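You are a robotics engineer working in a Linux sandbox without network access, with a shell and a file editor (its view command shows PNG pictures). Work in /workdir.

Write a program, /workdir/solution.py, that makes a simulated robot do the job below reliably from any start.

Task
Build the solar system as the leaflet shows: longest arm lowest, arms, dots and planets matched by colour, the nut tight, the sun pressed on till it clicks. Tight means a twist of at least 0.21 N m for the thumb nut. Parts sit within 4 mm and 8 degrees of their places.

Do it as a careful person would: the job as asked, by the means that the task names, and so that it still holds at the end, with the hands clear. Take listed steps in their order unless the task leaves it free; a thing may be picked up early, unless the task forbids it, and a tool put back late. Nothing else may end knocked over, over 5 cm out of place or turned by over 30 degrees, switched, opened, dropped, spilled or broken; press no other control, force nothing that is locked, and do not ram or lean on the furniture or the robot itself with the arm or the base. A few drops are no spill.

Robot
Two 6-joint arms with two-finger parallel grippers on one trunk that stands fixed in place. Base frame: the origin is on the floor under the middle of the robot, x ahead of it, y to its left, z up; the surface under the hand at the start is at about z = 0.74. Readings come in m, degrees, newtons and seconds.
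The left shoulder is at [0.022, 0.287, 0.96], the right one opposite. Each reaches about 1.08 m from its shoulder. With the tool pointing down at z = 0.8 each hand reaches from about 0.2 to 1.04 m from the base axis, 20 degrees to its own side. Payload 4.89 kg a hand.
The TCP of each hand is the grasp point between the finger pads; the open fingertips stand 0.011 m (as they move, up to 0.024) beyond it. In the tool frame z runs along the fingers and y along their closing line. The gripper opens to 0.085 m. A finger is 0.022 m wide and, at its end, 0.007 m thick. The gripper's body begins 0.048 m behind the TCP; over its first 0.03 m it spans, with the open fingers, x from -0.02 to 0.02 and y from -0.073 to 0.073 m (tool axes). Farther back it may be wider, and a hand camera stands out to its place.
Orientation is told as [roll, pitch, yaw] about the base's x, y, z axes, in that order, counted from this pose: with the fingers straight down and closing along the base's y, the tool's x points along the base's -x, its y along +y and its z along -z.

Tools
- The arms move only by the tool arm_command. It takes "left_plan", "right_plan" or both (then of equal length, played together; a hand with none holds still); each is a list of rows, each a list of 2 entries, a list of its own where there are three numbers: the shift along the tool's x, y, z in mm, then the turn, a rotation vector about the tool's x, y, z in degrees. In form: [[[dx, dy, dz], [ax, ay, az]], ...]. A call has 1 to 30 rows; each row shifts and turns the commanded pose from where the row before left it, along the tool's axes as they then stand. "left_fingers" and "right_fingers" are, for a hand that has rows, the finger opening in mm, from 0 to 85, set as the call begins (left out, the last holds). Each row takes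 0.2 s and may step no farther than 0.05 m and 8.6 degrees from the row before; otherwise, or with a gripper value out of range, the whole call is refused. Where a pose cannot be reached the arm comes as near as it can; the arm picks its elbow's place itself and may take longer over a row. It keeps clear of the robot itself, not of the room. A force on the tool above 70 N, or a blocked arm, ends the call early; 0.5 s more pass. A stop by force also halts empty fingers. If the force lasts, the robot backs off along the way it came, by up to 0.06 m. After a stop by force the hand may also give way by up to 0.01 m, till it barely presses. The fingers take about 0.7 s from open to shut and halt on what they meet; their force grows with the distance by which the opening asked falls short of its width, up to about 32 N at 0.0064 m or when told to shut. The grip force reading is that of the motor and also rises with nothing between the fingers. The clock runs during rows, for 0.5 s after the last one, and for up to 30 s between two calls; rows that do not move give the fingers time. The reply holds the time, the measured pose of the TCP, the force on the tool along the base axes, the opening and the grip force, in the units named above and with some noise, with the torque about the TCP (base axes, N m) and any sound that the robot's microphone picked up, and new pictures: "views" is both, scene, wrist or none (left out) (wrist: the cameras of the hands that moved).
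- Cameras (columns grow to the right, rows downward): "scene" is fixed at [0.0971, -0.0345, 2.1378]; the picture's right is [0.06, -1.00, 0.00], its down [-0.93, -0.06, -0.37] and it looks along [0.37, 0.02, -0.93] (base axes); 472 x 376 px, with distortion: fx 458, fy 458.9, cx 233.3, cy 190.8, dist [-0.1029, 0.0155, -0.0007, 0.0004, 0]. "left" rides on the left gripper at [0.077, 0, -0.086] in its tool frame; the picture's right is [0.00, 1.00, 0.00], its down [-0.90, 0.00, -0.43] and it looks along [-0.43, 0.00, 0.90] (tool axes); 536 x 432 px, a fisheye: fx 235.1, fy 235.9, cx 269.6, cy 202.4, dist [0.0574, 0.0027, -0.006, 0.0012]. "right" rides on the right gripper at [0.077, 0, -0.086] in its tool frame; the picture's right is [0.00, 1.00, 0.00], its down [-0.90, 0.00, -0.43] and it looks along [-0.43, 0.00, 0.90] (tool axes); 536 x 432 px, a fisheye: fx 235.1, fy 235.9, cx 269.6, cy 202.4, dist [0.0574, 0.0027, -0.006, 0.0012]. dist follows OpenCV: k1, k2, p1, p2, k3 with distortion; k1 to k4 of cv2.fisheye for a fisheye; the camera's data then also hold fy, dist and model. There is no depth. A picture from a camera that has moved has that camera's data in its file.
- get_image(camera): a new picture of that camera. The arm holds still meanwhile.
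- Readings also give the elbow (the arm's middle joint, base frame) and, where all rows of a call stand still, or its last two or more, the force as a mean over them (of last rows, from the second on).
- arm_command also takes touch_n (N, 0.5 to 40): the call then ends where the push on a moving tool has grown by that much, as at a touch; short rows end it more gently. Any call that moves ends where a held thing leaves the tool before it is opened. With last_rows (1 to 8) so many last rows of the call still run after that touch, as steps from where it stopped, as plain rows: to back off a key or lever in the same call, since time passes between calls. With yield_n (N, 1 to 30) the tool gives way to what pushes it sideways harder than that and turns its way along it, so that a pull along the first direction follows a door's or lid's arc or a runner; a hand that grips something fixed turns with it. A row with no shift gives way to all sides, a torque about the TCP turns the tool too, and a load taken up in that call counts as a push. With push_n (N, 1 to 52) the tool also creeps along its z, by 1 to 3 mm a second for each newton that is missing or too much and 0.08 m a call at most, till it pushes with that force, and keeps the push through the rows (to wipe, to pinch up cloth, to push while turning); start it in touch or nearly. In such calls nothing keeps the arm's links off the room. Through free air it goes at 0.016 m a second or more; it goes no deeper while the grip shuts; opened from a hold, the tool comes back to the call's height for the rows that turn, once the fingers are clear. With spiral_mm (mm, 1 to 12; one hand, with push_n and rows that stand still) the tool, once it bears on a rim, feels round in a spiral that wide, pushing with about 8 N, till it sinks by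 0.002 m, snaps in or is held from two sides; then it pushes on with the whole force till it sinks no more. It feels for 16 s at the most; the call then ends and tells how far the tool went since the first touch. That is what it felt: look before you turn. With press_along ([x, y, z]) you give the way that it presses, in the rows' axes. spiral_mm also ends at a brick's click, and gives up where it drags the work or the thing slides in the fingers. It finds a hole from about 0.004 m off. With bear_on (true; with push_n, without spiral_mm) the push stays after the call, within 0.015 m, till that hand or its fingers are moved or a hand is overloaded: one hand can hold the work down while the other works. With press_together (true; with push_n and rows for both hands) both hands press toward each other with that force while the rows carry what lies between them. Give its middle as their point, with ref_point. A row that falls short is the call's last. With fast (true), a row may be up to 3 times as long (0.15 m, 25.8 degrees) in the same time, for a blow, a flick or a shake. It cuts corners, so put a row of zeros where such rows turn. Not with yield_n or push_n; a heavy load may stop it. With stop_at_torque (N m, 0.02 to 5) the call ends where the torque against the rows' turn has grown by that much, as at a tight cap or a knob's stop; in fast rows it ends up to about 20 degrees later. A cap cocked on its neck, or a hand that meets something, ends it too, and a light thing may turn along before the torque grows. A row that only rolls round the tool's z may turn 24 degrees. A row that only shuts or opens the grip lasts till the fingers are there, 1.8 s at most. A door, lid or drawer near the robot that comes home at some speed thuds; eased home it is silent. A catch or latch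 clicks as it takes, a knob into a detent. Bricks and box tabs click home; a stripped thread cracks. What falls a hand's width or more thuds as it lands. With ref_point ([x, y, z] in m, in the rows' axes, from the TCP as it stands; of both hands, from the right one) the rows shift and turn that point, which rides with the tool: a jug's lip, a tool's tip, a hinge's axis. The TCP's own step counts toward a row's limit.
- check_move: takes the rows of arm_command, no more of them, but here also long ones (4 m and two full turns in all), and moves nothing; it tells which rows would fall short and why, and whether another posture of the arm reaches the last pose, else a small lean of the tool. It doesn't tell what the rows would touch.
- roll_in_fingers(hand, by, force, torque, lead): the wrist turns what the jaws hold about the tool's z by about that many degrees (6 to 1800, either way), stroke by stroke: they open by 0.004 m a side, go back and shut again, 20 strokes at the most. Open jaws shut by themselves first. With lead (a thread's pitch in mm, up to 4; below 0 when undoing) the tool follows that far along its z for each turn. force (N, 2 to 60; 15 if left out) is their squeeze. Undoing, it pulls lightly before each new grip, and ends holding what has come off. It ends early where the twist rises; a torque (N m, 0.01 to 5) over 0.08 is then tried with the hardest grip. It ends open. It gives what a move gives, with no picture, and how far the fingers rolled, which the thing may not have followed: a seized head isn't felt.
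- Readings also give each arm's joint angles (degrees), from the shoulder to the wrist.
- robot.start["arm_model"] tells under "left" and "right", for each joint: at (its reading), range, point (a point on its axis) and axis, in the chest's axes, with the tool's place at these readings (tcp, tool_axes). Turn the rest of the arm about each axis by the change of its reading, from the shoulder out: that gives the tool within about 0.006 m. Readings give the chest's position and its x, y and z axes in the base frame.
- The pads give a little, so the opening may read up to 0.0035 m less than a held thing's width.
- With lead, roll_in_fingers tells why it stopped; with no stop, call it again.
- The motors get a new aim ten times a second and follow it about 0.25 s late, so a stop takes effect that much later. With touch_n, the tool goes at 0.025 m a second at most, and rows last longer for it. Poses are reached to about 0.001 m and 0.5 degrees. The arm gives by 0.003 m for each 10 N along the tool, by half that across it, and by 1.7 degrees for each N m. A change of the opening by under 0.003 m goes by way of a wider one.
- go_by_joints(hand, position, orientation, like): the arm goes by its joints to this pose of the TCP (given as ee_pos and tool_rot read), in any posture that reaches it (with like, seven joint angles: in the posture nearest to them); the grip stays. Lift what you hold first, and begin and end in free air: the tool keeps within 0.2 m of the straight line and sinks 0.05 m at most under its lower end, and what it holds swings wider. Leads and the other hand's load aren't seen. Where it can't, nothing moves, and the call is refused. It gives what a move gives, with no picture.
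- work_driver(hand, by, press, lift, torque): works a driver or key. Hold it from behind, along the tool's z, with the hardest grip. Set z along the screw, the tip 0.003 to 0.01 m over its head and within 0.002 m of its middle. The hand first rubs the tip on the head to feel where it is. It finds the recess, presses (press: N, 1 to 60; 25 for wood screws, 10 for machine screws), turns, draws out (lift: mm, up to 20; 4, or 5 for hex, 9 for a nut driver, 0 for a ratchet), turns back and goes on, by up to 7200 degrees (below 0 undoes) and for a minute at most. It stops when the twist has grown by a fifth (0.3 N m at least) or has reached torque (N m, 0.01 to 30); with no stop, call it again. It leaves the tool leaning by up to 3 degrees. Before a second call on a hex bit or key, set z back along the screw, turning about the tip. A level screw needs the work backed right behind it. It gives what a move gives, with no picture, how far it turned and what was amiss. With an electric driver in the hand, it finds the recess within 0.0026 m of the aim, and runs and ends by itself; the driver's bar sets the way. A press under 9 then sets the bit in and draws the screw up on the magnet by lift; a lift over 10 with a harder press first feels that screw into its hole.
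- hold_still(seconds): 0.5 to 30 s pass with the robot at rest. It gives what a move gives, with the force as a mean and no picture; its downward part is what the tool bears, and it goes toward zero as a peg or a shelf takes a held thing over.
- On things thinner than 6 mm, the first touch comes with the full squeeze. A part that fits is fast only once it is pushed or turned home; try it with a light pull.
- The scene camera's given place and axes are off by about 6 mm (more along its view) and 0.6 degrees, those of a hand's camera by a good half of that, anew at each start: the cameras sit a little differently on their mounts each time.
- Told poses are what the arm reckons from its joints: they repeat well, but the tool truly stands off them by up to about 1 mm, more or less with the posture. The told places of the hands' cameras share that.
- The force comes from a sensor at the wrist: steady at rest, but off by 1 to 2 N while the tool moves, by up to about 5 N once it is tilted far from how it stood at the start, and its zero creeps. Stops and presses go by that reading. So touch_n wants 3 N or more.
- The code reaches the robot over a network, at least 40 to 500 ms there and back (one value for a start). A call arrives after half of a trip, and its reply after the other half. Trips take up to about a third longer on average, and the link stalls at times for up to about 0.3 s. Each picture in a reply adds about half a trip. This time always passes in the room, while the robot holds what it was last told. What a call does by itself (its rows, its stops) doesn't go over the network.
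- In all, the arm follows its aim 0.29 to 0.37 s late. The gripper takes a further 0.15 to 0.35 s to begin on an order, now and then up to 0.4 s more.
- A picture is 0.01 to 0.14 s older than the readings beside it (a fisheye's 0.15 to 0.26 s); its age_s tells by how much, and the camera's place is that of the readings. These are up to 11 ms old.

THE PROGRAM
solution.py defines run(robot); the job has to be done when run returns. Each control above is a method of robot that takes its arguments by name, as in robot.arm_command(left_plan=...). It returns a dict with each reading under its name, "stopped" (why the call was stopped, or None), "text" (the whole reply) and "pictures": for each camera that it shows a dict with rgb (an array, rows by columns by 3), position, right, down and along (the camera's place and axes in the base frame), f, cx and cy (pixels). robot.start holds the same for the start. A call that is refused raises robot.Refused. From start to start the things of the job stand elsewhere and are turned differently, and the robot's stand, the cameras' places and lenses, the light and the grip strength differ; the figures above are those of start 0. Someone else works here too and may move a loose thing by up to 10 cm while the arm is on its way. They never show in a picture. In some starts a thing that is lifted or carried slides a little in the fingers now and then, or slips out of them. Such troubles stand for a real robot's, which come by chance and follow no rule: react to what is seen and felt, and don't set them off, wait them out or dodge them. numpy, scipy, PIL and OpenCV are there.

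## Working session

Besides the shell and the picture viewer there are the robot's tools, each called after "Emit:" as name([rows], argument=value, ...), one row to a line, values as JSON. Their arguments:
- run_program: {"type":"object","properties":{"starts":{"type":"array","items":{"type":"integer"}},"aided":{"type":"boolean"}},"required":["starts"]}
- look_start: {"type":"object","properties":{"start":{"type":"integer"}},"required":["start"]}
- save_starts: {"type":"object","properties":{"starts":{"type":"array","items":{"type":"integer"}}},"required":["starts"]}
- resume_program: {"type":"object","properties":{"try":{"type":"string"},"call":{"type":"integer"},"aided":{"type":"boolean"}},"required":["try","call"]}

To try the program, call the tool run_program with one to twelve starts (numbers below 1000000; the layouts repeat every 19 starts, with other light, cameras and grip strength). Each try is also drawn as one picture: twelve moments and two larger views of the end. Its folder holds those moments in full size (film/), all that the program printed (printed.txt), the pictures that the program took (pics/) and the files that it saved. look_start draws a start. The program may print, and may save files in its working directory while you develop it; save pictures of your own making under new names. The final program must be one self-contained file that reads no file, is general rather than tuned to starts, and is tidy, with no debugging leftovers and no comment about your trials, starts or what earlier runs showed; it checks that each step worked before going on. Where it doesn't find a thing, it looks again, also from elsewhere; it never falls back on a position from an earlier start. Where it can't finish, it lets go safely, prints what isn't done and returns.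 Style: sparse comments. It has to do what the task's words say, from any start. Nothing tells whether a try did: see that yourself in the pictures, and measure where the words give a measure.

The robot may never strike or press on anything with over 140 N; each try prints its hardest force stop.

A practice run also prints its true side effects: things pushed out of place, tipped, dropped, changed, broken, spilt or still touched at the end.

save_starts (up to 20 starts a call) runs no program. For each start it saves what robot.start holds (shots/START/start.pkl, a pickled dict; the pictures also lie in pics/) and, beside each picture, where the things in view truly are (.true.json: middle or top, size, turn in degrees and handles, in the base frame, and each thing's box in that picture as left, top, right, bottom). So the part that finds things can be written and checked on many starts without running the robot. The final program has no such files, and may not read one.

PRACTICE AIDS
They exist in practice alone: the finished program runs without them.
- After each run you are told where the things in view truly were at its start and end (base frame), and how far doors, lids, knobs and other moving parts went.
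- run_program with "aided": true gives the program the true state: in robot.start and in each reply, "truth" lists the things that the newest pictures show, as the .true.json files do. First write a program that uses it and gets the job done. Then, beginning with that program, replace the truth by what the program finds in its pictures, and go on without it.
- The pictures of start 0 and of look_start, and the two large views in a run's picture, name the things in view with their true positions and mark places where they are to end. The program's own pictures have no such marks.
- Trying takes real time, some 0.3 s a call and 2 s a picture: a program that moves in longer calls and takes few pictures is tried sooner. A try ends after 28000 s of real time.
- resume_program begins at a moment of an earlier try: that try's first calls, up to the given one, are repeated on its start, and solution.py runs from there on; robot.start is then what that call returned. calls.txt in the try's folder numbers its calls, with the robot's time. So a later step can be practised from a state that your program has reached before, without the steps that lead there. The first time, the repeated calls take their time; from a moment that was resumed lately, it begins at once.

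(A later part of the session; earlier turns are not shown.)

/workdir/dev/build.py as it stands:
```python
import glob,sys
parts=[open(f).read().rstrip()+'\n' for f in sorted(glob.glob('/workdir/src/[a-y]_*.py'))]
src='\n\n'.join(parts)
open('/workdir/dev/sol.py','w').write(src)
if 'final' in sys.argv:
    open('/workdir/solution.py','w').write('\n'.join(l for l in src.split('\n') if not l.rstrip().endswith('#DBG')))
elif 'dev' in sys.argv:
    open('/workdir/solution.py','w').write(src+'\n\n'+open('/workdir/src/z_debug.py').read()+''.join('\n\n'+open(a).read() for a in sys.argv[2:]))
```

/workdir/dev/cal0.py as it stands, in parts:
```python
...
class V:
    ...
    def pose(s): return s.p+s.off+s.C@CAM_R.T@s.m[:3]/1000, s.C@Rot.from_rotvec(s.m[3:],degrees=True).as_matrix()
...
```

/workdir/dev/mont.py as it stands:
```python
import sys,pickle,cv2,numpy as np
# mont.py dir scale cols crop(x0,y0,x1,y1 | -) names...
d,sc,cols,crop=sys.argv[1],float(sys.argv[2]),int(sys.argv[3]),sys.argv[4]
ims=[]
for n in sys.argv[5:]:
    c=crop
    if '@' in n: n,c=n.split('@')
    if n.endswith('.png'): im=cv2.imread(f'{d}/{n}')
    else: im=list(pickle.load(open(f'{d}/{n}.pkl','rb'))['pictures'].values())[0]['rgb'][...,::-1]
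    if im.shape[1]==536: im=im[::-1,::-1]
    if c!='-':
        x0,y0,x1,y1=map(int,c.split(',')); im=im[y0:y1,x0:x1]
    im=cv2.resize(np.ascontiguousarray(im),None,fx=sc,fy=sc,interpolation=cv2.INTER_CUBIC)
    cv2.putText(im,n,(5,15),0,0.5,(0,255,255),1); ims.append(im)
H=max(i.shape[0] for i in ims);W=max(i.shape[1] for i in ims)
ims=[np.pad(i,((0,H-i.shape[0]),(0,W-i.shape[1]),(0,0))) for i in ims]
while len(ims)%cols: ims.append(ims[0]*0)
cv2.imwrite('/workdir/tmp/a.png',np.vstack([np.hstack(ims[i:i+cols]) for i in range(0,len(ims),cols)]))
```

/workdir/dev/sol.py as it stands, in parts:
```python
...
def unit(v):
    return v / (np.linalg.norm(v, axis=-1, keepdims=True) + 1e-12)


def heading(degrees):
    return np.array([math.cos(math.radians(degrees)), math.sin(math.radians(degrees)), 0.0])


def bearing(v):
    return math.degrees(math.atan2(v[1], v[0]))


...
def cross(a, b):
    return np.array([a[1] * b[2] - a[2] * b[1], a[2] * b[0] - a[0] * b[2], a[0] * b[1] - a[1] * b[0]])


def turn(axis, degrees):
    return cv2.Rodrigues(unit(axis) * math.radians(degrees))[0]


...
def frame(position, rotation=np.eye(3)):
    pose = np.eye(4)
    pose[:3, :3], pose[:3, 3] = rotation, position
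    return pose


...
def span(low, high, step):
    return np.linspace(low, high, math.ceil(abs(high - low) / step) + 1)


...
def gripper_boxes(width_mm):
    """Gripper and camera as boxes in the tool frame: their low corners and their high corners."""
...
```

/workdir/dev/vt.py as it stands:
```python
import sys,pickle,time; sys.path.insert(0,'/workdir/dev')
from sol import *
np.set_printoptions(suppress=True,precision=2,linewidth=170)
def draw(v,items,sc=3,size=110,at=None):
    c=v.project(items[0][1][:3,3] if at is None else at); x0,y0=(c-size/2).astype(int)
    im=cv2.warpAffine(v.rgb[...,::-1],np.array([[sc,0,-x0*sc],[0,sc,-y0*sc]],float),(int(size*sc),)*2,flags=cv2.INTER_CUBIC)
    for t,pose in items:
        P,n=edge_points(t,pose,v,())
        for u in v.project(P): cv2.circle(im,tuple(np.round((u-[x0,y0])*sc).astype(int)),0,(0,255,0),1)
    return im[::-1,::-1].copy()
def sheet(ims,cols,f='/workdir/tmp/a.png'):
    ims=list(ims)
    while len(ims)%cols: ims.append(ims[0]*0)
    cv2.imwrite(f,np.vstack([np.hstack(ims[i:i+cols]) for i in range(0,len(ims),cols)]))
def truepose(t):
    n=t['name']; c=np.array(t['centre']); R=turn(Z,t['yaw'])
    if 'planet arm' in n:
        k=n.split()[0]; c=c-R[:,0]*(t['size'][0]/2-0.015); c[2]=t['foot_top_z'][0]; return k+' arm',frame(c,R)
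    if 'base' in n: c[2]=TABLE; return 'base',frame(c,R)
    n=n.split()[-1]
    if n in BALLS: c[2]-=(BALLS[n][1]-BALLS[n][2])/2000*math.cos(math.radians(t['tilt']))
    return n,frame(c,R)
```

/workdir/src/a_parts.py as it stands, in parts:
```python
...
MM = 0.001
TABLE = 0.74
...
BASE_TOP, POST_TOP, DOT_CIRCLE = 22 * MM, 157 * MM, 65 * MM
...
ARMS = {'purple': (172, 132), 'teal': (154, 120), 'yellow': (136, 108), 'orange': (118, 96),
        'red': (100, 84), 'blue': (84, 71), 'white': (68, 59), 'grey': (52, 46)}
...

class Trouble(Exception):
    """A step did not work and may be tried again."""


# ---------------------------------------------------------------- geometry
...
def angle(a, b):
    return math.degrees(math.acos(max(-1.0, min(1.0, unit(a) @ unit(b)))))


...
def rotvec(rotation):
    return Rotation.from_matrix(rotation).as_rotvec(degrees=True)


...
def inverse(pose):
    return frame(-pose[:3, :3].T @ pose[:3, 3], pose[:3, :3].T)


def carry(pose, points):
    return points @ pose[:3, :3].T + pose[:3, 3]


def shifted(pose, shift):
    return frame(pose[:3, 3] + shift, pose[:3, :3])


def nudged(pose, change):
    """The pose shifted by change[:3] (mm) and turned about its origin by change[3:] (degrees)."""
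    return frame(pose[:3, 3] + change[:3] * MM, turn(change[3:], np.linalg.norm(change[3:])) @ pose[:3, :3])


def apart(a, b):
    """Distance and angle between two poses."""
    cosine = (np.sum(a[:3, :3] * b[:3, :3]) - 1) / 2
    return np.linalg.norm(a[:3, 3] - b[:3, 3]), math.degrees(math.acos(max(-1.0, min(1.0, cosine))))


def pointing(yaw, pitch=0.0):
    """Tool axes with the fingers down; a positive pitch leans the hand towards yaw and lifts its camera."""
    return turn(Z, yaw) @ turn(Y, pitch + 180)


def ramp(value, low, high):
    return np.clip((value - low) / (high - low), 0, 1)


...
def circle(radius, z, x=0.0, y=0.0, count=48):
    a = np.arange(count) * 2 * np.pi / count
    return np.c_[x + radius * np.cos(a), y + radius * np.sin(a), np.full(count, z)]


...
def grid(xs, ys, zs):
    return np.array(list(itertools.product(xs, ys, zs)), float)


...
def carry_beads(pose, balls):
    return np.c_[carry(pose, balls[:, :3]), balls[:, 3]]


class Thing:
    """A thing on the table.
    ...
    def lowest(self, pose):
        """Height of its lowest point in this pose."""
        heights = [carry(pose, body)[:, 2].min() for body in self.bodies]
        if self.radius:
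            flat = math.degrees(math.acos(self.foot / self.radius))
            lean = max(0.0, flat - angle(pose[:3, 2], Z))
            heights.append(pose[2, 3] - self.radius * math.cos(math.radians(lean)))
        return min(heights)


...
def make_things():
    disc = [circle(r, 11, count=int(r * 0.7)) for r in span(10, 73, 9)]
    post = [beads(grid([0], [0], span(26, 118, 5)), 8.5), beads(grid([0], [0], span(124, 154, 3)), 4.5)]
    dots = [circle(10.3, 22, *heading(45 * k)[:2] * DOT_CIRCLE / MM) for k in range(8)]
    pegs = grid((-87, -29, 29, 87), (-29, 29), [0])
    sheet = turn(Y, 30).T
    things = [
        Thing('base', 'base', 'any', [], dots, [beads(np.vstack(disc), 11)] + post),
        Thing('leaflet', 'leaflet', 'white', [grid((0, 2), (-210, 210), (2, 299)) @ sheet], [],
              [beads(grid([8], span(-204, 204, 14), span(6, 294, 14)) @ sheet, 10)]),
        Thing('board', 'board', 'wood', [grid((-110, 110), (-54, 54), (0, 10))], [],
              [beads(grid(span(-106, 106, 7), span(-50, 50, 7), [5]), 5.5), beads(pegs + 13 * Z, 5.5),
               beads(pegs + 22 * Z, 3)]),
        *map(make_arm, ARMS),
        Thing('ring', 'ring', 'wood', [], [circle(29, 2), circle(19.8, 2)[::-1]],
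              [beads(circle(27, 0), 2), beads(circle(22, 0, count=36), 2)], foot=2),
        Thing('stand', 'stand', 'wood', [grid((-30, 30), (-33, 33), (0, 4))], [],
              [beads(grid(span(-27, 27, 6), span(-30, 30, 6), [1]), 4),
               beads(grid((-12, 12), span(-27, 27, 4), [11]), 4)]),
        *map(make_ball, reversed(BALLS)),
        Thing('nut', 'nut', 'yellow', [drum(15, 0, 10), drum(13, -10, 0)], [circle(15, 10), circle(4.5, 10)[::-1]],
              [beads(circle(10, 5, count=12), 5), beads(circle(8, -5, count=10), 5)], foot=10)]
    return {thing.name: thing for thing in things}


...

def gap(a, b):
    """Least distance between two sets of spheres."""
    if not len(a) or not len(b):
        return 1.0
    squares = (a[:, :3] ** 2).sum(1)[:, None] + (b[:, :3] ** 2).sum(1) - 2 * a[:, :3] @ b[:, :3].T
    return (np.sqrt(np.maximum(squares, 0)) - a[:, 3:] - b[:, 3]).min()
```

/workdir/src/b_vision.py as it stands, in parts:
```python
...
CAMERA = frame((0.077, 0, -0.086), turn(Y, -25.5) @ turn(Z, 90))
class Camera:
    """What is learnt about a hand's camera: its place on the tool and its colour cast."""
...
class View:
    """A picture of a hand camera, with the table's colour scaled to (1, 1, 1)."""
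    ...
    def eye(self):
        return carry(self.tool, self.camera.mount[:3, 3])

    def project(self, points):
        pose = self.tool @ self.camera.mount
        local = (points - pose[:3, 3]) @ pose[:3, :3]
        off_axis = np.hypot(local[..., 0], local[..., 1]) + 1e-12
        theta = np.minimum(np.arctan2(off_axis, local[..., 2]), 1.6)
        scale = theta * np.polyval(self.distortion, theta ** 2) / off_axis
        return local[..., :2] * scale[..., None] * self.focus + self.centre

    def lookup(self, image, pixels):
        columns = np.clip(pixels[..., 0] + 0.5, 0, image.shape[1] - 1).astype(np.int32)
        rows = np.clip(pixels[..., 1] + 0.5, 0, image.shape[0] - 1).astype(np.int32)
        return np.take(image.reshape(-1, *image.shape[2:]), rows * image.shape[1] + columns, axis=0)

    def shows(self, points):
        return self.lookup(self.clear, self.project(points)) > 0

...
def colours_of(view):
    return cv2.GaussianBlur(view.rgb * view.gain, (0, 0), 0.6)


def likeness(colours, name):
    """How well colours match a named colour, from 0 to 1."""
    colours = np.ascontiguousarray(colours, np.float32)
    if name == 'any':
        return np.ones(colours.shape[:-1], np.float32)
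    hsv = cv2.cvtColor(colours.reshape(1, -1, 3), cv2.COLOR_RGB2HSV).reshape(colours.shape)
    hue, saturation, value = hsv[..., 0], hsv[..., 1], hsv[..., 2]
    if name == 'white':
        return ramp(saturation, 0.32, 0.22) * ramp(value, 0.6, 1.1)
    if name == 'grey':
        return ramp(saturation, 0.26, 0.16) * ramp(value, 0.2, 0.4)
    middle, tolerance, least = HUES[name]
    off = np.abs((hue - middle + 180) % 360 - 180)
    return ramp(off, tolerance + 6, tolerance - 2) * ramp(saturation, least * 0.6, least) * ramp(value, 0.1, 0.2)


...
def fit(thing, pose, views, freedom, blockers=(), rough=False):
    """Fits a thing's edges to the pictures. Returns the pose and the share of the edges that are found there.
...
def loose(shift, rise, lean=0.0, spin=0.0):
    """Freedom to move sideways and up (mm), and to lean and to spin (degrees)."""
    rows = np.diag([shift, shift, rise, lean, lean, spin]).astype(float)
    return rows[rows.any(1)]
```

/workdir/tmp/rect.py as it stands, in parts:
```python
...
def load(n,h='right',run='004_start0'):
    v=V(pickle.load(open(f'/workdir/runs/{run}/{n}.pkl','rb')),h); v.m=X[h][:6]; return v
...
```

```bash
cd /workdir && cat > src/d_robot.py <<'E'
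# ---------------------------------------------------------------- the robot

SIDES = {'left': 1, 'right': -1}
ROOMY = 12 * MM
NOTHING = np.zeros((0, 4))


def shoulder(side):
    return np.array([0.06, 0.42 * SIDES[side], 0.96])


def wrist_axes(side, position, z):
    """For a tool's place and direction: the axes of the first and of the second wrist joint."""
    reach = position - 0.242 * z - shoulder(side)
    offset = math.degrees(math.asin(0.134 / max(0.14, math.hypot(reach[0], reach[1]))))
    first = heading(bearing(reach) + SIDES[side] * offset + 90)
    return first, unit(cross(z, first))


def spin_of(side, pose):
    """The angle of the last joint."""
    x, z = pose[:3, 0], pose[:3, 2]
    second = wrist_axes(side, pose[:3, 3], z)[1]
    return math.degrees(math.atan2(cross(x, second) @ z, -second @ x))


def tool_pose(side, position, z, spin):
    x = turn(z, spin) @ -wrist_axes(side, position, z)[1]
    return frame(position, np.c_[x, cross(z, x), z])


def links(side, pose):
    """Spheres that fill the arm from the shoulder to the gripper, or None where it can't take the pose."""
    z = pose[:3, 2]
    first, second = wrist_axes(side, pose[:3, 3], z)
    root, wrist, inward = shoulder(side), pose[:3, 3] - 0.242 * z, -SIDES[side] * first
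    knuckle = wrist - 0.1 * second
    line = knuckle - 0.134 * inward - root
    length = math.sqrt(line @ line)
    if not 0.24 < length < 0.8 or abs(z @ first) > 0.94 or z[2] > 0.1 or abs(spin_of(side, pose)) > 162:
        return None
    along = (0.425 ** 2 - 0.392 ** 2 + length ** 2) / (2 * length)
    elbow = root + (along * line + math.sqrt(0.425 ** 2 - along ** 2) * cross(line, first)) / length
    joints = np.array([root + 0.138 * inward, elbow + 0.138 * inward, elbow, root + line, knuckle - 0.14 * inward,
                       knuckle - 0.018 * second, wrist - 0.018 * z, wrist + 0.06 * z])
    along = np.r_[span(0, 1, 0.125), 1.5, span(2, 3, 0.1), span(4, 7, 0.25)]
    radii = np.interp(along, (1, 2, 2.2, 4), (0.065, 0.06, 0.046, 0.044))
    return np.stack([np.interp(along, range(8), column) for column in joints.T] + [radii], 1)


def gripper_gap(pose, width, obstacles, rise=0.0):
    """Least distance (up to ROOMY) from the gripper to the table and the obstacles while it rises from a pose."""
    low, high = gripper_boxes(round(width / MM))
    down = -pose[2, :3] + 1e-9
    least = min(ROOMY, pose[2, 3] - TABLE - np.maximum(low * down, high * down).sum(1)[1:].max() + 0.0)
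    centres, radii = (obstacles[:, :3] - pose[:3, 3]) @ pose[:3, :3], obstacles[:, 3]
    near = ((obstacles[:, :2] - pose[:2, 3] + 0.07 * pose[:2, 2]) ** 2).sum(1) < (0.125 + radii) ** 2
    centres, radii = centres[near], radii[near]
    middle = ((low + high) / 2 - centres[:, None]) / down
    half = ((high - low) / 2 + radii[:, None, None] + ROOMY) / np.abs(down)
    enter, leave = np.maximum((middle - half).max(2), 0), np.minimum((middle + half).min(2), rise)
    bead, box = np.nonzero(enter <= leave)
    if not len(bead):
        return least
    points = centres[bead] + np.linspace(enter[bead, box], leave[bead, box], 12 if rise else 1)[..., None] * down
    outside = np.maximum(np.maximum(low[box] - points, points - high[box]), 0)
    return min(least, (np.sqrt((outside ** 2).sum(2)) - radii[bead]).min())
E
python3 - <<'E'
import pickle,glob,numpy as np
for s in range(19):
  d=pickle.load(open(f'/workdir/shots/{s}/start.pkl','rb')); p=d['pictures']['left']
  print(s,d['chest position'],d['left_ee_pos'],d['left_tool_rot'],d['right_ee_pos'],p['rgb'].shape,round(p['f']),round(p['cx']),round(p['cy']))
E
python3 dev/mont.py runs/004_start0 3 3 - ring_a@170,150,370,330 ring_b@170,150,370,330 nut_a@170,150,370,330 nut_b@170,150,370,330 blue_b@170,150,370,330 planets@170,150,370,330
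```

```text
0 [0.0001, 0.0, 0.96] [0.5415, 0.1445, 1.0366] [0.0, 0.0, 0.1] [0.6295, -0.272, 1.0185] (432, 536, 3) 235 270 202
1 [-0.0001, 0.0001, 0.96] [0.5605, 0.0069, 1.0822] [0.0, 0.0, 0.1] [0.611, -0.5158, 1.051] (432, 536, 3) 235 270 202
2 [0.0002, -0.0001, 0.96] [0.5206, 0.2077, 1.0254] [0.0, 0.0, 0.0] [0.6661, -0.3604, 0.9941] (432, 536, 3) 235 270 202
3 [-0.0002, 0.0, 0.9601] [0.5481, 0.1174, 1.0701] [-0.1, -0.1, 0.0] [0.5875, -0.4433, 1.044] (432, 536, 3) 235 270 202
4 [0.0001, -0.0001, 0.96] [0.5231, 0.2025, 1.0419] [0.0, 0.0, 0.1] [0.7104, -0.2922, 0.9986] (432, 536, 3) 235 270 202
5 [0.0001, -0.0003, 0.96] [0.5227, 0.2026, 1.0114] [0.0, 0.0, 0.0] [0.5368, -0.255, 1.0456] (432, 536, 3) 235 270 202
6 [-0.0, -0.0, 0.9601] [0.6424, 0.1512, 1.0195] [0.0, 0.0, 0.0] [0.6803, -0.3902, 1.0725] (432, 536, 3) 235 270 202
7 [-0.0, -0.0, 0.9599] [0.5399, 0.1502, 1.0858] [0.0, 0.0, 0.1] [0.6595, -0.3418, 1.0242] (432, 536, 3) 235 270 202
8 [0.0, 0.0001, 0.9599] [0.5522, 0.094, 1.0907] [-0.1, -0.1, 0.0] [0.6636, -0.3254, 1.0057] (432, 536, 3) 235 270 202
9 [-0.0001, -0.0001, 0.9601] [0.5798, 0.2203, 1.0131] [0.0, 0.0, 0.0] [0.6509, -0.22, 1.0192] (432, 536, 3) 235 270 202
10 [0.0, 0.0, 0.9602] [0.626, 0.2288, 0.9864] [0.0, 0.0, 0.0] [0.5314, -0.1778, 1.028] (432, 536, 3) 235 270 202
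11 [0.0001, -0.0, 0.96] [0.6077, 0.2709, 0.9868] [0.0, 0.0, 0.1] [0.6693, -0.2895, 1.0365] (432, 536, 3) 235 270 202
12 [-0.0001, 0.0001, 0.9598] [0.5702, 0.2561, 0.9873] [0.0, 0.0, 0.0] [0.6443, -0.2503, 1.057] (432, 536, 3) 235 270 202
13 [0.0, -0.0001, 0.96] [0.62, 0.3403, 1.0277] [0.0, -0.1, -0.1] [0.545, -0.129, 1.0555] (432, 536, 3) 235 270 202
14 [0.0, -0.0001, 0.96] [0.6017, 0.1477, 1.035] [-0.1, 0.0, 0.1] [0.5363, -0.282, 1.02] (432, 536, 3) 235 270 202
15 [0.0, 0.0001, 0.9599] [0.5521, 0.0927, 1.0115] [0.0, 0.0, 0.0] [0.4622, -0.3998, 1.0465] (432, 536, 3) 235 270 202
16 [-0.0001, 0.0001, 0.96] [0.6582, 0.3234, 1.0055] [0.0, -0.1, 0.0] [0.6398, -0.2303, 0.991] (432, 536, 3) 235 270 202
17 [-0.0001, 0.0001, 0.9599] [0.5563, 0.0671, 1.0701] [0.0, 0.0, 0.0] [0.6101, -0.4108, 1.086] (432, 536, 3) 235 270 202
18 [0.0001, -0.0, 0.9599] [0.5921, 0.0529, 1.0468] [0.0, 0.1, -0.1] [0.4995, -0.3228, 1.0145] (432, 536, 3) 235 270 202
```

View /workdir/tmp/a.png

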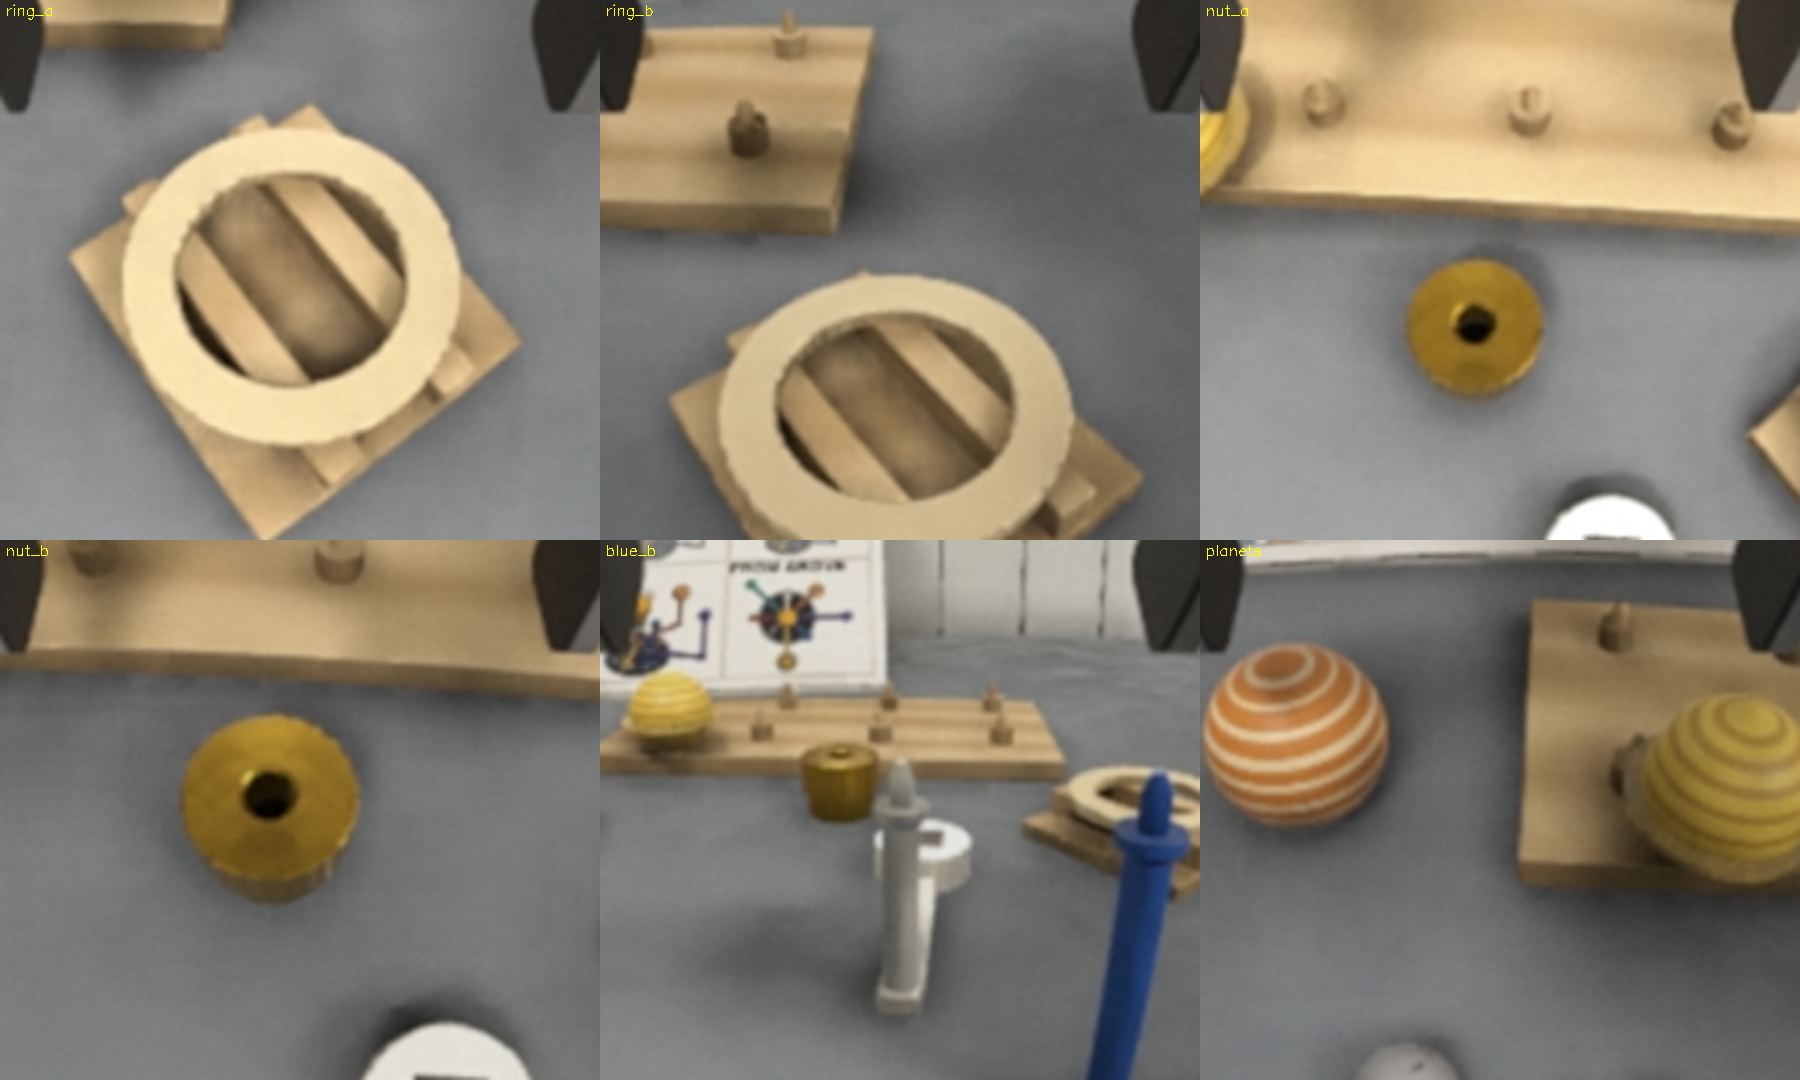

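```bash
cd /workdir && python3 - <<'E'
s=open('src/d_robot.py').read()
s=s.replace(".sum(1)[1:].max() + 0.0)",".sum(1).max())")
s+='''

def sweep(side, start, end):
    """Poses at short steps from start to end, with the last joint turning evenly."""
    spins = spin_of(side, start), spin_of(side, end)
    distance, lean = apart(start, end)[0], angle(start[:3, 2], end[:3, 2])
    count = 1 + int(max(distance / 0.015, lean / 4, abs(spins[1] - spins[0]) / 5))
    hinge = cross(start[:3, 2], end[:3, 2])
    return [tool_pose(side, start[:3, 3] * (1 - t) + end[:3, 3] * t, turn(hinge, lean * t) @ start[:3, 2],
                      spins[0] * (1 - t) + spins[1] * t) for t in np.arange(1, count + 1) / count]


def paced(poses):
    """A path cut into the longest rows allowed, with a gentle start and a gentle end."""
    efforts = [max(distance / 0.046, turned / 7.9, 1e-6) for distance, turned in map(apart, poses, poses[1:])]
    reached = np.r_[0, np.cumsum(efforts)]
    total = reached[-1]
    marks = np.r_[span(0.5, total - 0.5, 1.0) if total > 1 else [], total - 0.08, total]
    rows = []
    for mark in np.interp(marks[marks > 0], reached, range(len(poses))):
        index = min(int(mark), len(poses) - 2)
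        a, b = poses[index:index + 2]
        rows.append(nudged(a, np.r_[(b - a)[:3, 3] / MM, rotvec(b[:3, :3] @ a[:3, :3].T)] * (mark - index)))
    return rows


class Hand:
    """One arm: where it is, what it holds (and how, in the tool frame), and its moves."""

    def __init__(self, robot, side):
        self.robot, self.side = robot, side
        self.camera = Camera()
        self.home = frame((0.42, 0.5 * SIDES[side], 1.08), pointing(0))
        self.held = self.hold = None
        self.read(robot.start)

    def read(self, reply):
        self.reply = reply
        turned = Rotation.from_euler('xyz', reply[self.side + '_tool_rot'], degrees=True).as_matrix()
        self.pose = self.aim = frame(reply[self.side + '_ee_pos'], turned @ pointing(0))
        self.width = min(reply[self.side + '_width'], 0.085)
        self.force = np.array(reply.get(self.side + '_mean force', reply[self.side + '_wrist_force']))
        self.stopped = reply.get('stopped') or ''

    def play(self, poses, width=None, **options):
        """Sends the poses as rows, until a call is stopped."""
        for first in range(0, len(poses), 30):
            part = [self.aim] + poses[first:first + 30]
            steps = [inverse(a) @ b for a, b in zip(part, part[1:])]
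            order = {self.side + '_plan': [[(s[:3, 3] / MM).round(4).tolist(), rotvec(s[:3, :3]).round(4).tolist()]
                                           for s in steps]}
            if width is not None:
                order[self.side + '_fingers'] = float(np.clip(width / MM, 0, 85))
            self.read(self.robot.arm_command(**order, **options))
            if self.stopped:
                return

    def move(self, pose, width=None):
        self.follow(sweep(self.side, self.aim, pose), width)

    def follow(self, path, width=None):
        self.play(paced([self.aim] + path) + path[-1:], width)
        if self.stopped or apart(self.pose, path[-1])[0] > 0.015:
            raise Trouble('the %s hand did not get there: %s' % (self.side, self.stopped or 'out of reach'))

    def look(self):
        aim = self.aim
        self.play([aim], views='wrist')
        return View(self.camera, self.reply['pictures'][self.side], self.pose[:3, 3], self.width)

    def beads(self):
        """Spheres round the whole arm and its load."""
        low, high = gripper_boxes(round(self.width / MM))
        gripper = np.c_[(low + high) / 2, np.linalg.norm(high - low, axis=1) / 2]
        load = self.held.beads(self.hold) if self.held else NOTHING
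        arm = links(self.side, self.pose, strict=False)
        return np.vstack([arm, carry_beads(self.pose, np.vstack([gripper, load]))])

    def room(self, pose, width, obstacles, rise=0.0, load=NOTHING):
        """Least distance (up to ROOMY) from arm, gripper and load to anything, while the hand rises from a pose."""
        arm = links(self.side, pose)
        if arm is None or rise and links(self.side, shifted(pose, rise * Z)) is None:
            return -1.0
        least = min((arm[:, 2] - arm[:, 3]).min() - TABLE - ROOMY, gripper_gap(pose, width, obstacles, rise))
        if least > 0:
            least = min(least, gap(arm, obstacles, rise) - 4 * MM, gripper_gap(pose, width, arm[10:21]) * 2 - ROOMY)
        if least > 0 and len(load):
            least = min(least, gap(carry_beads(pose, load), np.vstack([obstacles, arm[:-6]]), rise))
        return least

    def travel(self, goal, obstacles, width=None):
        """Goes to a pose by the lowest way that is clear."""
        load = self.held.beads(self.hold) if self.held else NOTHING
        opening = max(self.width, width or 0)
        start = self.aim

        def room(pose):
            return self.room(pose, opening, obstacles, load=load)

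        def raised(pose, height):
            rises = span(max(0.0, height - pose[2, 3]), 0.0, 0.02)
            poses = (shifted(pose, rise * Z) for rise in rises)
            return next((p for p in poses if links(self.side, p) is not None), pose)

        def ways():
            distance, turned = apart(start, goal)
            if distance < 0.15 and turned < 30:
                yield [start, goal]
            spin = (spin_of(self.side, start) + spin_of(self.side, goal)) / 2
            middle = (start + goal)[:2, 3] / 2
            for via in (None, middle, middle - (0.12, 0), (middle + self.home[:2, 3]) / 2, self.home[:2, 3]):
                for height in (0.99, 1.06, 1.14):
                    detour = [] if via is None else [tool_pose(self.side, np.r_[via, height], -Z, spin)]
                    yield [start, raised(start, height), *detour, raised(goal, height), goal]

        best, widest = None, 0.0
        for corners in ways():
            path = [pose for a, b in zip(corners, corners[1:]) for pose in sweep(self.side, a, b)]
            least = ROOMY
            for pose in path:
                # Close to the ends of the way, the hand has to make do with the room that is there.
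                slack = max(0.03 - d - 0.003 * t for d, t in (apart(pose, start), apart(pose, goal)))
                if slack < 0.01:
                    least = min(least, room(pose) + max(0.0, slack))
                if least <= widest:
                    break
            else:
                best, widest = path, least
            if widest > 0.8 * ROOMY:
                break
        if best is None:
            raise Trouble('no clear way for the %s hand' % self.side)
        self.follow(best, width)
'''
s=s.replace('''def links(side, pose):''','''def links(side, pose, strict=True):''')
s=s.replace('''    if not 0.24 < length < 0.8 or abs(z @ first) > 0.94 or z[2] > 0.1 or abs(spin_of(side, pose)) > 162:
        return None
    along = (0.425 ** 2 - 0.392 ** 2 + length ** 2) / (2 * length)''','''    if strict and not (0.24 < length < 0.8 and abs(z @ first) < 0.94 and z[2] < 0.1 and abs(spin_of(side, pose)) < 162):
        return None
    along = min(0.425, (0.425 ** 2 - 0.392 ** 2 + length ** 2) / (2 * length))''')
open('src/d_robot.py','w').write(s)

s=open('src/a_parts.py').read()
i=s.index('def gap(')
s=s[:i]+'''def gap(a, b, rise=0.0, limit=0.02):
    """Least distance (up to a limit) between two sets of spheres while the first one rises."""
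    low, high = (a[:, :3] - a[:, 3:]).min(0) - limit, (a[:, :3] + a[:, 3:]).max(0) + limit + rise * Z
    b = b[((b[:, :3] + b[:, 3:] > low) & (b[:, :3] - b[:, 3:] < high)).all(1)]
    if not len(b):
        return limit
    dx, dy, dz = (b[:, k] - a[:, k, None] for k in range(3))
    dz -= np.clip(dz, 0, rise)
    return min(limit, (np.sqrt(dx * dx + dy * dy + dz * dz) - a[:, 3:] - b[:, 3]).min())
'''
s=s.replace("""        Thing('stand', 'stand', 'wood', [grid((-30, 30), (-33, 33), (0, 4))], [],
              [beads(grid(span(-27, 27, 6), span(-30, 30, 6), [1]), 4),
               beads(grid((-12, 12), span(-27, 27, 4), [11]), 4)]),""","""        Thing('stand', 'stand', 'wood', [grid((-30, 30), (-33, 33), (0, 4)), grid((-16, -8), (-33, 33), (4, 15)),
                                         grid((8, 16), (-33, 33), (4, 15))], [],
              [beads(grid(span(-27, 27, 6), span(-30, 30, 6), [1]), 4),
               beads(grid((-12, 12), span(-30, 30, 4), [11]), 4)]),""")
s=s.replace("""        heights = [carry(pose, body)[:, 2].min() for body in self.bodies]
        if self.radius:""","""        heights = [carry(pose, body)[:, 2].min() for body in self.bodies]
        if not heights and not self.radius:
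            return (self.beads(pose) @ (0, 0, 1, -1)).min()
        if self.radius:""")
open('src/a_parts.py','w').write(s)
E
cat > src/c_finding.py <<'E'
# ---------------------------------------------------------------- finding things

CELL, CORNER, CELLS = 2.5 * MM, np.array([0.31, -0.64]), (336, 512)


def best_views(views, point, count):
    showing = [view for view in views if view.shows(point)]
    return sorted(showing, key=lambda view: np.linalg.norm(view.eye - point))[:count]


def mosaic(views, images, height):
    """The views' images laid on a level plane as seen from above; nearer cameras count more."""
    xs, ys = ((np.arange(0, count, 4) + 1.5) * CELL + low for count, low in zip(CELLS, CORNER))
    coarse = np.stack(np.meshgrid(xs, ys, [height], indexing='ij'), -1)[:, :, 0]
    total, weights = 0.0, 1e-3
    for view, image in zip(views, images):
        pixels = cv2.resize(view.project(coarse).astype(np.float32), CELLS[::-1])
        weight = cv2.resize(((coarse - view.eye) ** 2).sum(2).astype(np.float32) ** -3, CELLS[::-1])
        weight = weight * cv2.remap(view.clear, pixels, None, cv2.INTER_NEAREST)
        total, weights = total + weight * cv2.remap(image, pixels, None, cv2.INTER_LINEAR), weights + weight
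    return total / weights


def peaks(scores, count):
    """The cells with the highest scores, no two of them close together."""
    rows, columns = np.nonzero(scores >= cv2.dilate(scores, np.ones((9, 9), np.uint8)))
    order = np.argsort(-scores[rows, columns])[:count]
    return list(zip(rows[order], columns[order]))


def stencil(footprint):
    """A filter for the mean over a footprint less the mean over a band round it."""
    half = int((np.abs(footprint[:, :2]).max(1) + footprint[:, 3]).max() / CELL) + 5
    masks = np.zeros((3, 2 * half + 1, 2 * half + 1), np.uint8)
    for mask, extra in zip(masks, (-0.5, 0.3, 2.3)):
        for x, y, _, radius in footprint / CELL:
            cv2.circle(mask, (int((y + half) * 8), int((x + half) * 8)), int((radius + extra) * 8), 1, -1, shift=3)
    band = masks[2] > masks[1]
    return (masks[0] / masks[0].sum() - band / band.sum()).astype(np.float32)


def resting_turns(thing, fallen):
    """The ways in which a thing may lie."""
    if not fallen:
        return [np.eye(3)]
    return {'arm': [turn(X, 90), turn(X, -90)], 'nut': [turn(X, 85), turn(X, 180)]}.get(thing.kind, [])


def candidates(thing, views, fallen):
    """Rough poses on the table where the pictures show the thing's colour in the shape of its footprint."""
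    images = [likeness(colours_of(view), thing.colour, strict=True) for view in views]
    for rest in resting_turns(thing, fallen):
        height = -thing.lowest(frame((0, 0, 0), rest)) + (15 * MM if thing.kind == 'ring' else 0)
        bulk = thing.beads(frame(height * Z, rest))
        bottoms = bulk[:, 2] - bulk[:, 3]
        footprint = bulk[bottoms < bottoms.min() + (20 if fallen else 7) * MM]
        image = mosaic(views, images, TABLE + footprint[:, 2].mean() + 2 * MM)
        size = np.linalg.norm(footprint[:, :2], axis=1).max()
        if thing.kind in ROUND and abs(rest[2, 2]) > 0.5:
            yaws = np.zeros(1)
        else:
            limit = {'leaflet': 50, 'board': 90, 'stand': 45}.get(thing.kind, 180)
            yaws = span(-limit, limit, math.degrees(7 * MM / size))
        scores, turns = np.full(CELLS, -1, np.float32), np.zeros(CELLS)
        for yaw in yaws:
            score = cv2.filter2D(image, -1, stencil(carry_beads(frame((0, 0, 0), turn(Z, yaw)), footprint)))
            turns[score > scores] = yaw
            scores = np.maximum(score, scores)
        for cell in peaks(scores, 8):
            for extra in (0, 90) if thing.kind == 'stand' else (0,):
                place = np.r_[CORNER + np.array(cell) * CELL, TABLE + height]
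                yield frame(place, turn(Z, turns[cell] + extra) @ rest), scores[cell]


def freedom_of(thing, pose, shift):
    """How a thing that lies about may differ from a pose."""
    if thing.kind == 'ball':
        return loose(shift, shift * 2)
    if thing.kind in ROUND:
        return loose(shift, shift * 2, shift * 3)
    if pose[2, 2] < 0.99:
        return loose(shift, shift, shift * 2, shift)
    return loose(shift, 0.3, 0, shift * (2 if thing.kind == 'stand' else 0.7))


def find(thing, views, others, fallen=False):
    """The likeliest pose of a thing among the others (spheres), and how well it fits."""
    best = None, 0.0
    for pose, score in sorted(candidates(thing, views, fallen), key=lambda found: -found[1]):
        if score < 0.08 or best[1] > 0.7 + 0.3 * score:
            break
        near = best_views(views, thing.beads(pose)[:, :3].mean(0), 8 if thing.kind == 'leaflet' else 5)
        pose, share = fit(thing, pose, near, freedom_of(thing, pose, 3), others, rough=True)
        merit = 0.7 * share + 0.3 * score
        if merit > best[1] and thing.lowest(pose) > TABLE - 5 * MM and gap(thing.beads(pose), others) > -5 * MM:
            best = pose, merit
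    return best


def find_dots(base, views):
    """The pose of the base, up to eighths of a turn, from its circle of dots, and how well it fits."""
    image = mosaic(views, [np.minimum(colours_of(view).max(2), 1.1) for view in views], TABLE + BASE_TOP)
    x, y = np.mgrid[-33:34, -33:34] * CELL
    radius, phase = np.hypot(x, y), 8 * np.arctan2(y, x)
    band, face = np.abs(radius - DOT_CIRCLE) < 8 * MM, np.abs(radius - 38 * MM) < 12 * MM
    real, imaginary, plain = (cv2.filter2D(image, -1, kernel / mask.sum()) for kernel, mask in
                              ((band * np.cos(phase), band), (band * np.sin(phase), band), (face, face)))
    found = []
    for cell in peaks(np.hypot(real, imaginary) * ramp(plain, 1.1, 0.7), 3):
        yaw = bearing((real[cell], imaginary[cell])) / 8
        pose = frame(np.r_[CORNER + np.array(cell) * CELL, TABLE], turn(Z, yaw))
        found.append(fit(base, pose, best_views(views, pose[:3, 3], 4), loose(3, 3, 0, 3)))
    return max(found, key=lambda result: result[1])


def dot_places(pose):
    return carry(pose, circle(DOT_CIRCLE, BASE_TOP, count=8))


def dot_likeness(pose, views):
    """How well each dot, counted round from the pose's x axis, matches each arm's colour."""
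    spots = dot_places(pose)[:, None] + circle(7 * MM, 0, count=8)
    colours = np.concatenate([np.where(view.shows(spots)[..., None], view.lookup(colours_of(view), view.project(spots)),
                                       np.nan) for view in best_views(views, pose[:3, 3], 6)], axis=1)
    colours = np.nanmedian(np.concatenate([colours, np.ones((8, 1, 3))], axis=1), axis=1)
    brightness = {'white': 0.3, 'grey': -0.3}
    return np.stack([likeness(colours, name) + brightness.get(name, 0) * colours.min(1) for name in ARMS], 1)


def calibrate(camera, base, views):
    """Finds where a camera sits on its tool from pictures of the base. Returns the base's pose and the misfit."""
    sightings = []
    for view in views:
        pose, share = find_dots(base, [view])
        if share > 0.4:
            eighths = round((bearing(base.pose[:, 0]) - bearing(pose[:, 0])) / 45)
            pose = pose @ frame((0, 0, 0), turn(Z, 45 * eighths))
            pose, share = fit(base, pose, [view], loose(3, 5, 3, 3), base.beads(pose)[base.bulk[:, 2] > BASE_TOP])
            shown = view.shows(dot_places(pose))
            if share > 0.7 and shown.sum() > 4:
                sightings.append((view, shown, view.project(dot_places(pose))[shown]))
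    if len(sightings) < 5:
        return base.pose, math.inf

    def misses(change):
        camera.mount = nudged(CAMERA, change[:6])
        places = dot_places(nudged(base.pose, change[6:] @ loose(1, 0, 0, 1)))
        return np.concatenate([(view.project(places[shown]) - pixels).ravel() for view, shown, pixels in sightings]
                              + [change[:3] * 0.02, change[3:6] * 0.2])

    change = least_squares(misses, np.zeros(9), loss='soft_l1', f_scale=0.3).x
    return nudged(base.pose, change[6:] @ loose(1, 0, 0, 1)), misses(change).std()
E
python3 - <<'E'
s=open('/workdir/src/b_vision.py').read()
a=s.index('def likeness'); b=s.index('    middle, tolerance')
s=s[:a]+'''def likeness(colours, name, strict=False):
    """How well colours match a named colour, from 0 to 1. If strict, they also have to differ from the table's."""
    colours = np.ascontiguousarray(colours, np.float32)
    if name == 'any':
        return np.ones(colours.shape[:-1], np.float32)
    hsv = cv2.cvtColor(colours.reshape(1, -1, 3), cv2.COLOR_RGB2HSV).reshape(colours.shape)
    hue, saturation, value = hsv[..., 0], hsv[..., 1], hsv[..., 2]
    if name in ('white', 'grey'):
        pale = ramp(saturation, 0.34, 0.24) * (ramp(value, 0.5, 1.0) if name == 'white' else ramp(value, 0.2, 0.4))
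        if not strict:
            return pale
        warm = ramp((colours[..., 0] - colours[..., 2]) / (value + 0.01), 0.0, 0.1)
        return pale * (ramp(value, 1.0, 1.5) if name == 'white' else warm * ramp(value, 1.9, 1.4))
'''+s[b:]
open('/workdir/src/b_vision.py','w').write(s)
s=open('/workdir/src/a_parts.py').read()
s=s.replace("\n\n\nclass Trouble","\nROUND = ('ball', 'nut', 'ring')\n\n\nclass Trouble")
open('/workdir/src/a_parts.py','w').write(s)
E
cat > tmp/t3.py <<'E'
import sys; sys.path.insert(0,'/workdir/dev')
from vt import *
for s in (0,3,13):
    T=make_things(); cams={h:Camera() for h in SIDES}; V=[]
    for n in ['survey%d'%k for k in range(4)]+['cal_%s%d'%(h,k) for h in cams for k in range(5)]:
        d=pickle.load(open(f'/workdir/runs/006_start{s}/{n}.pkl','rb'))
        V+=[View(cams[h],p,d[h+'_ee_pos'],d[h+'_width']) for h,p in d['pictures'].items()]
    tr=dict(map(truepose,d['truth'])); b=T['base']; t0=time.time()
    b.pose,sh=find_dots(b,V[:8]); b.pose[2,3]=TABLE; print(s,'base',(b.pose-tr['base'])[:3,3]*1000,sh)
    for h,c in cams.items():
        p,rms=calibrate(c,b,[v for v in V if v.camera is c]); print(h,(p-tr['base'])[:3,3]*1000,rms,(c.mount-CAMERA)[:3,3]*1000,rotvec(c.mount[:3,:3]@CAMERA[:3,:3].T))
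    b.pose=p; L=dot_likeness(p,V); print([list(ARMS)[k] for k in linear_sum_assignment(-L)[1]],L[linear_sum_assignment(-L)],time.time()-t0)
    for n,t in T.items():
        if n=='base': continue
        t0=time.time()
        t.pose,m=find(t,V,np.vstack([o.beads() for o in T.values() if o.pose is not None]))
        print('  ',n,'%.2f'%m,None if t.pose is None else (t.pose-tr.get(n,0))[:3,3]*1000,'%.1fs'%(time.time()-t0))
E
python3 dev/build.py; python3 tmp/t3.py
```

```text
0 base [2.32 0.49 0.  ] 0.7306091543384439
left [0.02 0.51 0.  ] 0.13770836389509436 [ 2.09 -1.16 -1.62] [-0.26 -0.04  0.34]
right [-0.08  0.65  0.  ] 0.17503161043896032 [-2.53  1.09  5.93] [-0.04  0.03  0.02]
['white', 'teal', 'red', 'grey', 'yellow', 'blue', 'purple', 'orange'] [1.47 1.   1.   0.61 0.75 1.   1.   1.  ] 1.1481642723083496
   leaflet 0.68 [920.19 -57.39 739.49] 0.5s
   board 0.73 [ 816.99 -240.7   740.08] 0.9s
   purple arm 0.86 [-1.31  0.89 -0.13] 1.3s
   teal arm 0.79 [-0.67  0.26 -0.01] 1.2s
   yellow arm 0.68 [-0.56  0.58  0.63] 1.4s
   orange arm 0.86 [-0.42  0.17  0.37] 1.1s
   red arm 0.83 [-0.    0.93 -0.15] 0.9s
   blue arm 0.83 [-0.69 -0.47 -0.18] 0.8s
   white arm 0.73 [-0.66  0.52  0.15] 1.0s
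   grey arm 0.68 [ 587.37 -395.73  740.06] 0.7s
   ring 0.72 [-0.09 -0.04  0.1 ] 0.3s
   stand 0.70 [ 690.53 -360.36  739.77] 0.7s
   sun 0.88 [568.38 -98.32 763.67] 0.1s
   jupiter 0.90 [0.3  0.11 0.98] 0.1s
   saturn 0.70 [-0.34 -0.06  0.62] 0.3s
   uranus 0.84 [-0.18  0.45  0.63] 0.1s
   neptune 0.89 [0.13 0.15 0.33] 0.1s
   mercury 0.60 [ 717.   -106.07  746.48] 0.2s
   venus 0.80 [-0.43 -0.02  1.95] 0.2s
   earth 0.83 [-0.09  0.14  0.93] 0.2s
   mars 0.95 [-0.19  0.22 -0.11] 0.1s
   nut 0.77 [ 723.9  -251.81  751.64] 0.4s
3 base [0.54 1.31 0.  ] 0.6881352151328194
left [ 0.18 -0.75  0.  ] 0.1302097398958027 [-3.34 -0.86  0.22] [-0.38  0.32 -0.15]
right [-0.08 -0.85  0.  ] 0.1641093516931091 [1.42 0.63 5.95] [ 0.46 -0.15  0.  ]
['teal', 'red', 'grey', 'yellow', 'blue', 'purple', 'orange', 'white'] [1.   1.   0.58 0.92 1.   1.   1.   1.56] 1.3905811309814453
   leaflet 0.73 [962.6  -80.8  739.29] 0.6s
   board 0.68 [ 819.62 -333.18  740.57] 1.1s
   purple arm 0.85 [-0.65 -0.6   0.04] 1.3s
   teal arm 0.77 [ 0.75 -0.04 -0.02] 1.3s
   yellow arm 0.78 [ 0.55 -0.17 -0.08] 1.3s
   orange arm 0.78 [-0.3  -0.68  0.16] 1.3s
   red arm 0.84 [ 0.32 -0.8  -0.22] 1.0s
   blue arm 0.77 [-0.33 -0.42 -0.43] 0.9s
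   white arm 0.74 [ 0.86 -1.14 -0.25] 1.0s
   grey arm 0.71 [ 622.16 -487.35  739.88] 0.8s
   ring 0.68 [ 0.02 -0.12 -0.04] 0.3s
   stand 0.70 [ 747.15 -505.61  739.97] 0.7s
   sun 0.92 [ 615.48 -176.28  764.87] 0.1s
   jupiter 0.70 [0.87 0.14 0.27] 0.3s
   saturn 0.61 [-0.5  -0.42  1.01] 0.4s
   uranus 0.82 [ 0.52 -1.67 -0.34] 0.2s
   neptune 0.77 [ 1.43 -0.77  0.03] 0.3s
   mercury 0.64 [790.94 -59.04 747.48] 0.2s
   venus 0.83 [ 0.76 -0.66 -0.53] 0.1s
   earth 0.76 [-0.97 -0.01  1.5 ] 0.2s
   mars 0.79 [-0.1   0.    0.04] 0.3s
   nut 0.71 [ 667.46 -253.23  752.01] 0.4s
13 base [5.05 2.02 0.  ] 0.7323934945617566
left [-0.14 -0.11  0.  ] 0.16517053698229736 [ 5.92 -1.12 -3.76] [ 0.18 -0.13  0.42]
right [-0.89  0.48  0.  ] 0.19506957129172842 [-2.63  2.31 -0.47] [-0.16 -0.48 -0.19]
['white', 'teal', 'red', 'grey', 'yellow', 'blue', 'purple', 'orange'] [1.5  1.   1.   0.62 0.85 1.   1.   1.  ] 1.3557753562927246
   leaflet 0.70 [978.81  58.79 739.48] 0.6s
   board 0.74 [ 853.23 -205.93  739.74] 1.0s
   purple arm 0.85 [-0.01  0.22  0.16] 1.3s
   teal arm 0.85 [-0.45 -0.43 -0.08] 1.0s
   yellow arm 0.80 [-1.47 -0.06  0.34] 1.0s
   orange arm 0.86 [-1.24  0.83 -0.04] 0.9s
   red arm 0.83 [-1.26  1.02 -0.17] 0.8s
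   blue arm 0.84 [-1.38  0.17 -0.51] 0.8s
   white arm 0.76 [-0.87  0.19 -0.05] 0.8s
   grey arm 0.75 [ 518.05 -243.16  740.33] 0.7s
   ring 0.40 [-128.24  285.11   -0.51] 0.3s
   stand 0.65 [ 665.8  -275.19  739.81] 0.6s
   sun 0.38 [ 931.31 -260.9   769.9 ] 0.2s
   jupiter 0.86 [-0.22 -0.35  0.29] 0.1s
   saturn 0.40 [-394.56  262.4     8.52] 0.2s
   uranus 0.90 [-0.77  0.07 -0.1 ] 0.1s
   neptune 0.79 [-0.82  0.49 -1.3 ] 0.1s
   mercury 0.72 [866.14 100.2  747.11] 0.2s
   venus 0.85 [-1.2   0.49  0.94] 0.1s
   earth 0.74 [-0.57  0.18 -0.11] 0.2s
   mars 0.75 [-1.62  0.29 -0.54] 0.2s
   nut 0.73 [ 684.31 -147.3   750.75] 0.3s
```

```bash
cd /workdir && ls runs/006_start0/pics | head -30; cat runs/006_start0/pics/001_left.json | head -c 700; df -h . | tail -1; du -sh runs/006_start0/pics runs/006_start0/film; head -c 600 runs/006_start0/calls.txt; python3 -c "
import cv2,pickle,numpy as np,glob
a=pickle.load(open('runs/006_start0/survey0.pkl','rb'))['pictures']['left']['rgb']
for f in sorted(glob.glob('runs/006_start0/pics/*left.png'))[:3]: print(f,np.abs(cv2.imread(f)[...,::-1].astype(int)-a).max())"
```

```text
000_left.json
000_left.png
000_right.json
000_right.png
000_scene.json
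000_scene.png
001_left.json
001_left.png
001_right.json
001_right.png
002_left.json
002_left.png
002_right.json
002_right.png
003_left.json
003_left.png
003_right.json
003_right.png
005_left.json
005_left.png
005_right.json
005_right.png
006_right.json
006_right.png
008_right.json
008_right.png
009_right.json
009_right.png
013_right.json
013_right.png
{"position": [0.443, 0.1402, 1.0862], "right": [-0.0014, 1.0, -0.0], "down": [0.9026, 0.0013, 0.4304], "along": [0.4304, 0.0005, -0.9026], "f": 235.1, "cx": 269.6, "cy": 202.4, "fy": 235.9, "dist": [0.0574, 0.0027, -0.006, 0.0012], "model": "fisheye", "age_s": 0.177}/dev/vda        252G  1.7G   80G   3% /
6.8M	runs/006_start0/pics
2.7M	runs/006_start0/film
1 2.2 s arm_command
2 4.8 s arm_command
3 7.7 s arm_command
4 10.4 s arm_command
5 13.2 s arm_command
6 16.8 s arm_command
7 20.1 s arm_command
8 27.1 s arm_command
9 28.1 s arm_command
10 31.5 s arm_command
11 38.5 s arm_command
12 41.1 s arm_command
13 44.7 s arm_command
14 48.1 s arm_command
15 55.0 s arm_command
16 56.1 s arm_command
17 59.4 s arm_command
18 64.0 s arm_command
runs/006_start0/pics/000_left.png 215
runs/006_start0/pics/001_left.png 0
runs/006_start0/pics/002_left.png 242
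```

```bash
cd /workdir && python3 - <<'E'
import pickle,cv2,numpy as np
ims=[]
for s in list(range(19))+[38]:
    im=pickle.load(open(f'shots/{s}/start.pkl','rb'))['pictures']['scene']['rgb'][:290,:,::-1].copy()
    cv2.putText(im,str(s),(5,20),0,0.7,(0,255,255),2); ims.append(im)
cv2.imwrite('tmp/a.png',np.vstack([np.hstack(ims[i:i+4]) for i in range(0,20,4)]))
E
```

```text
(no output)
```

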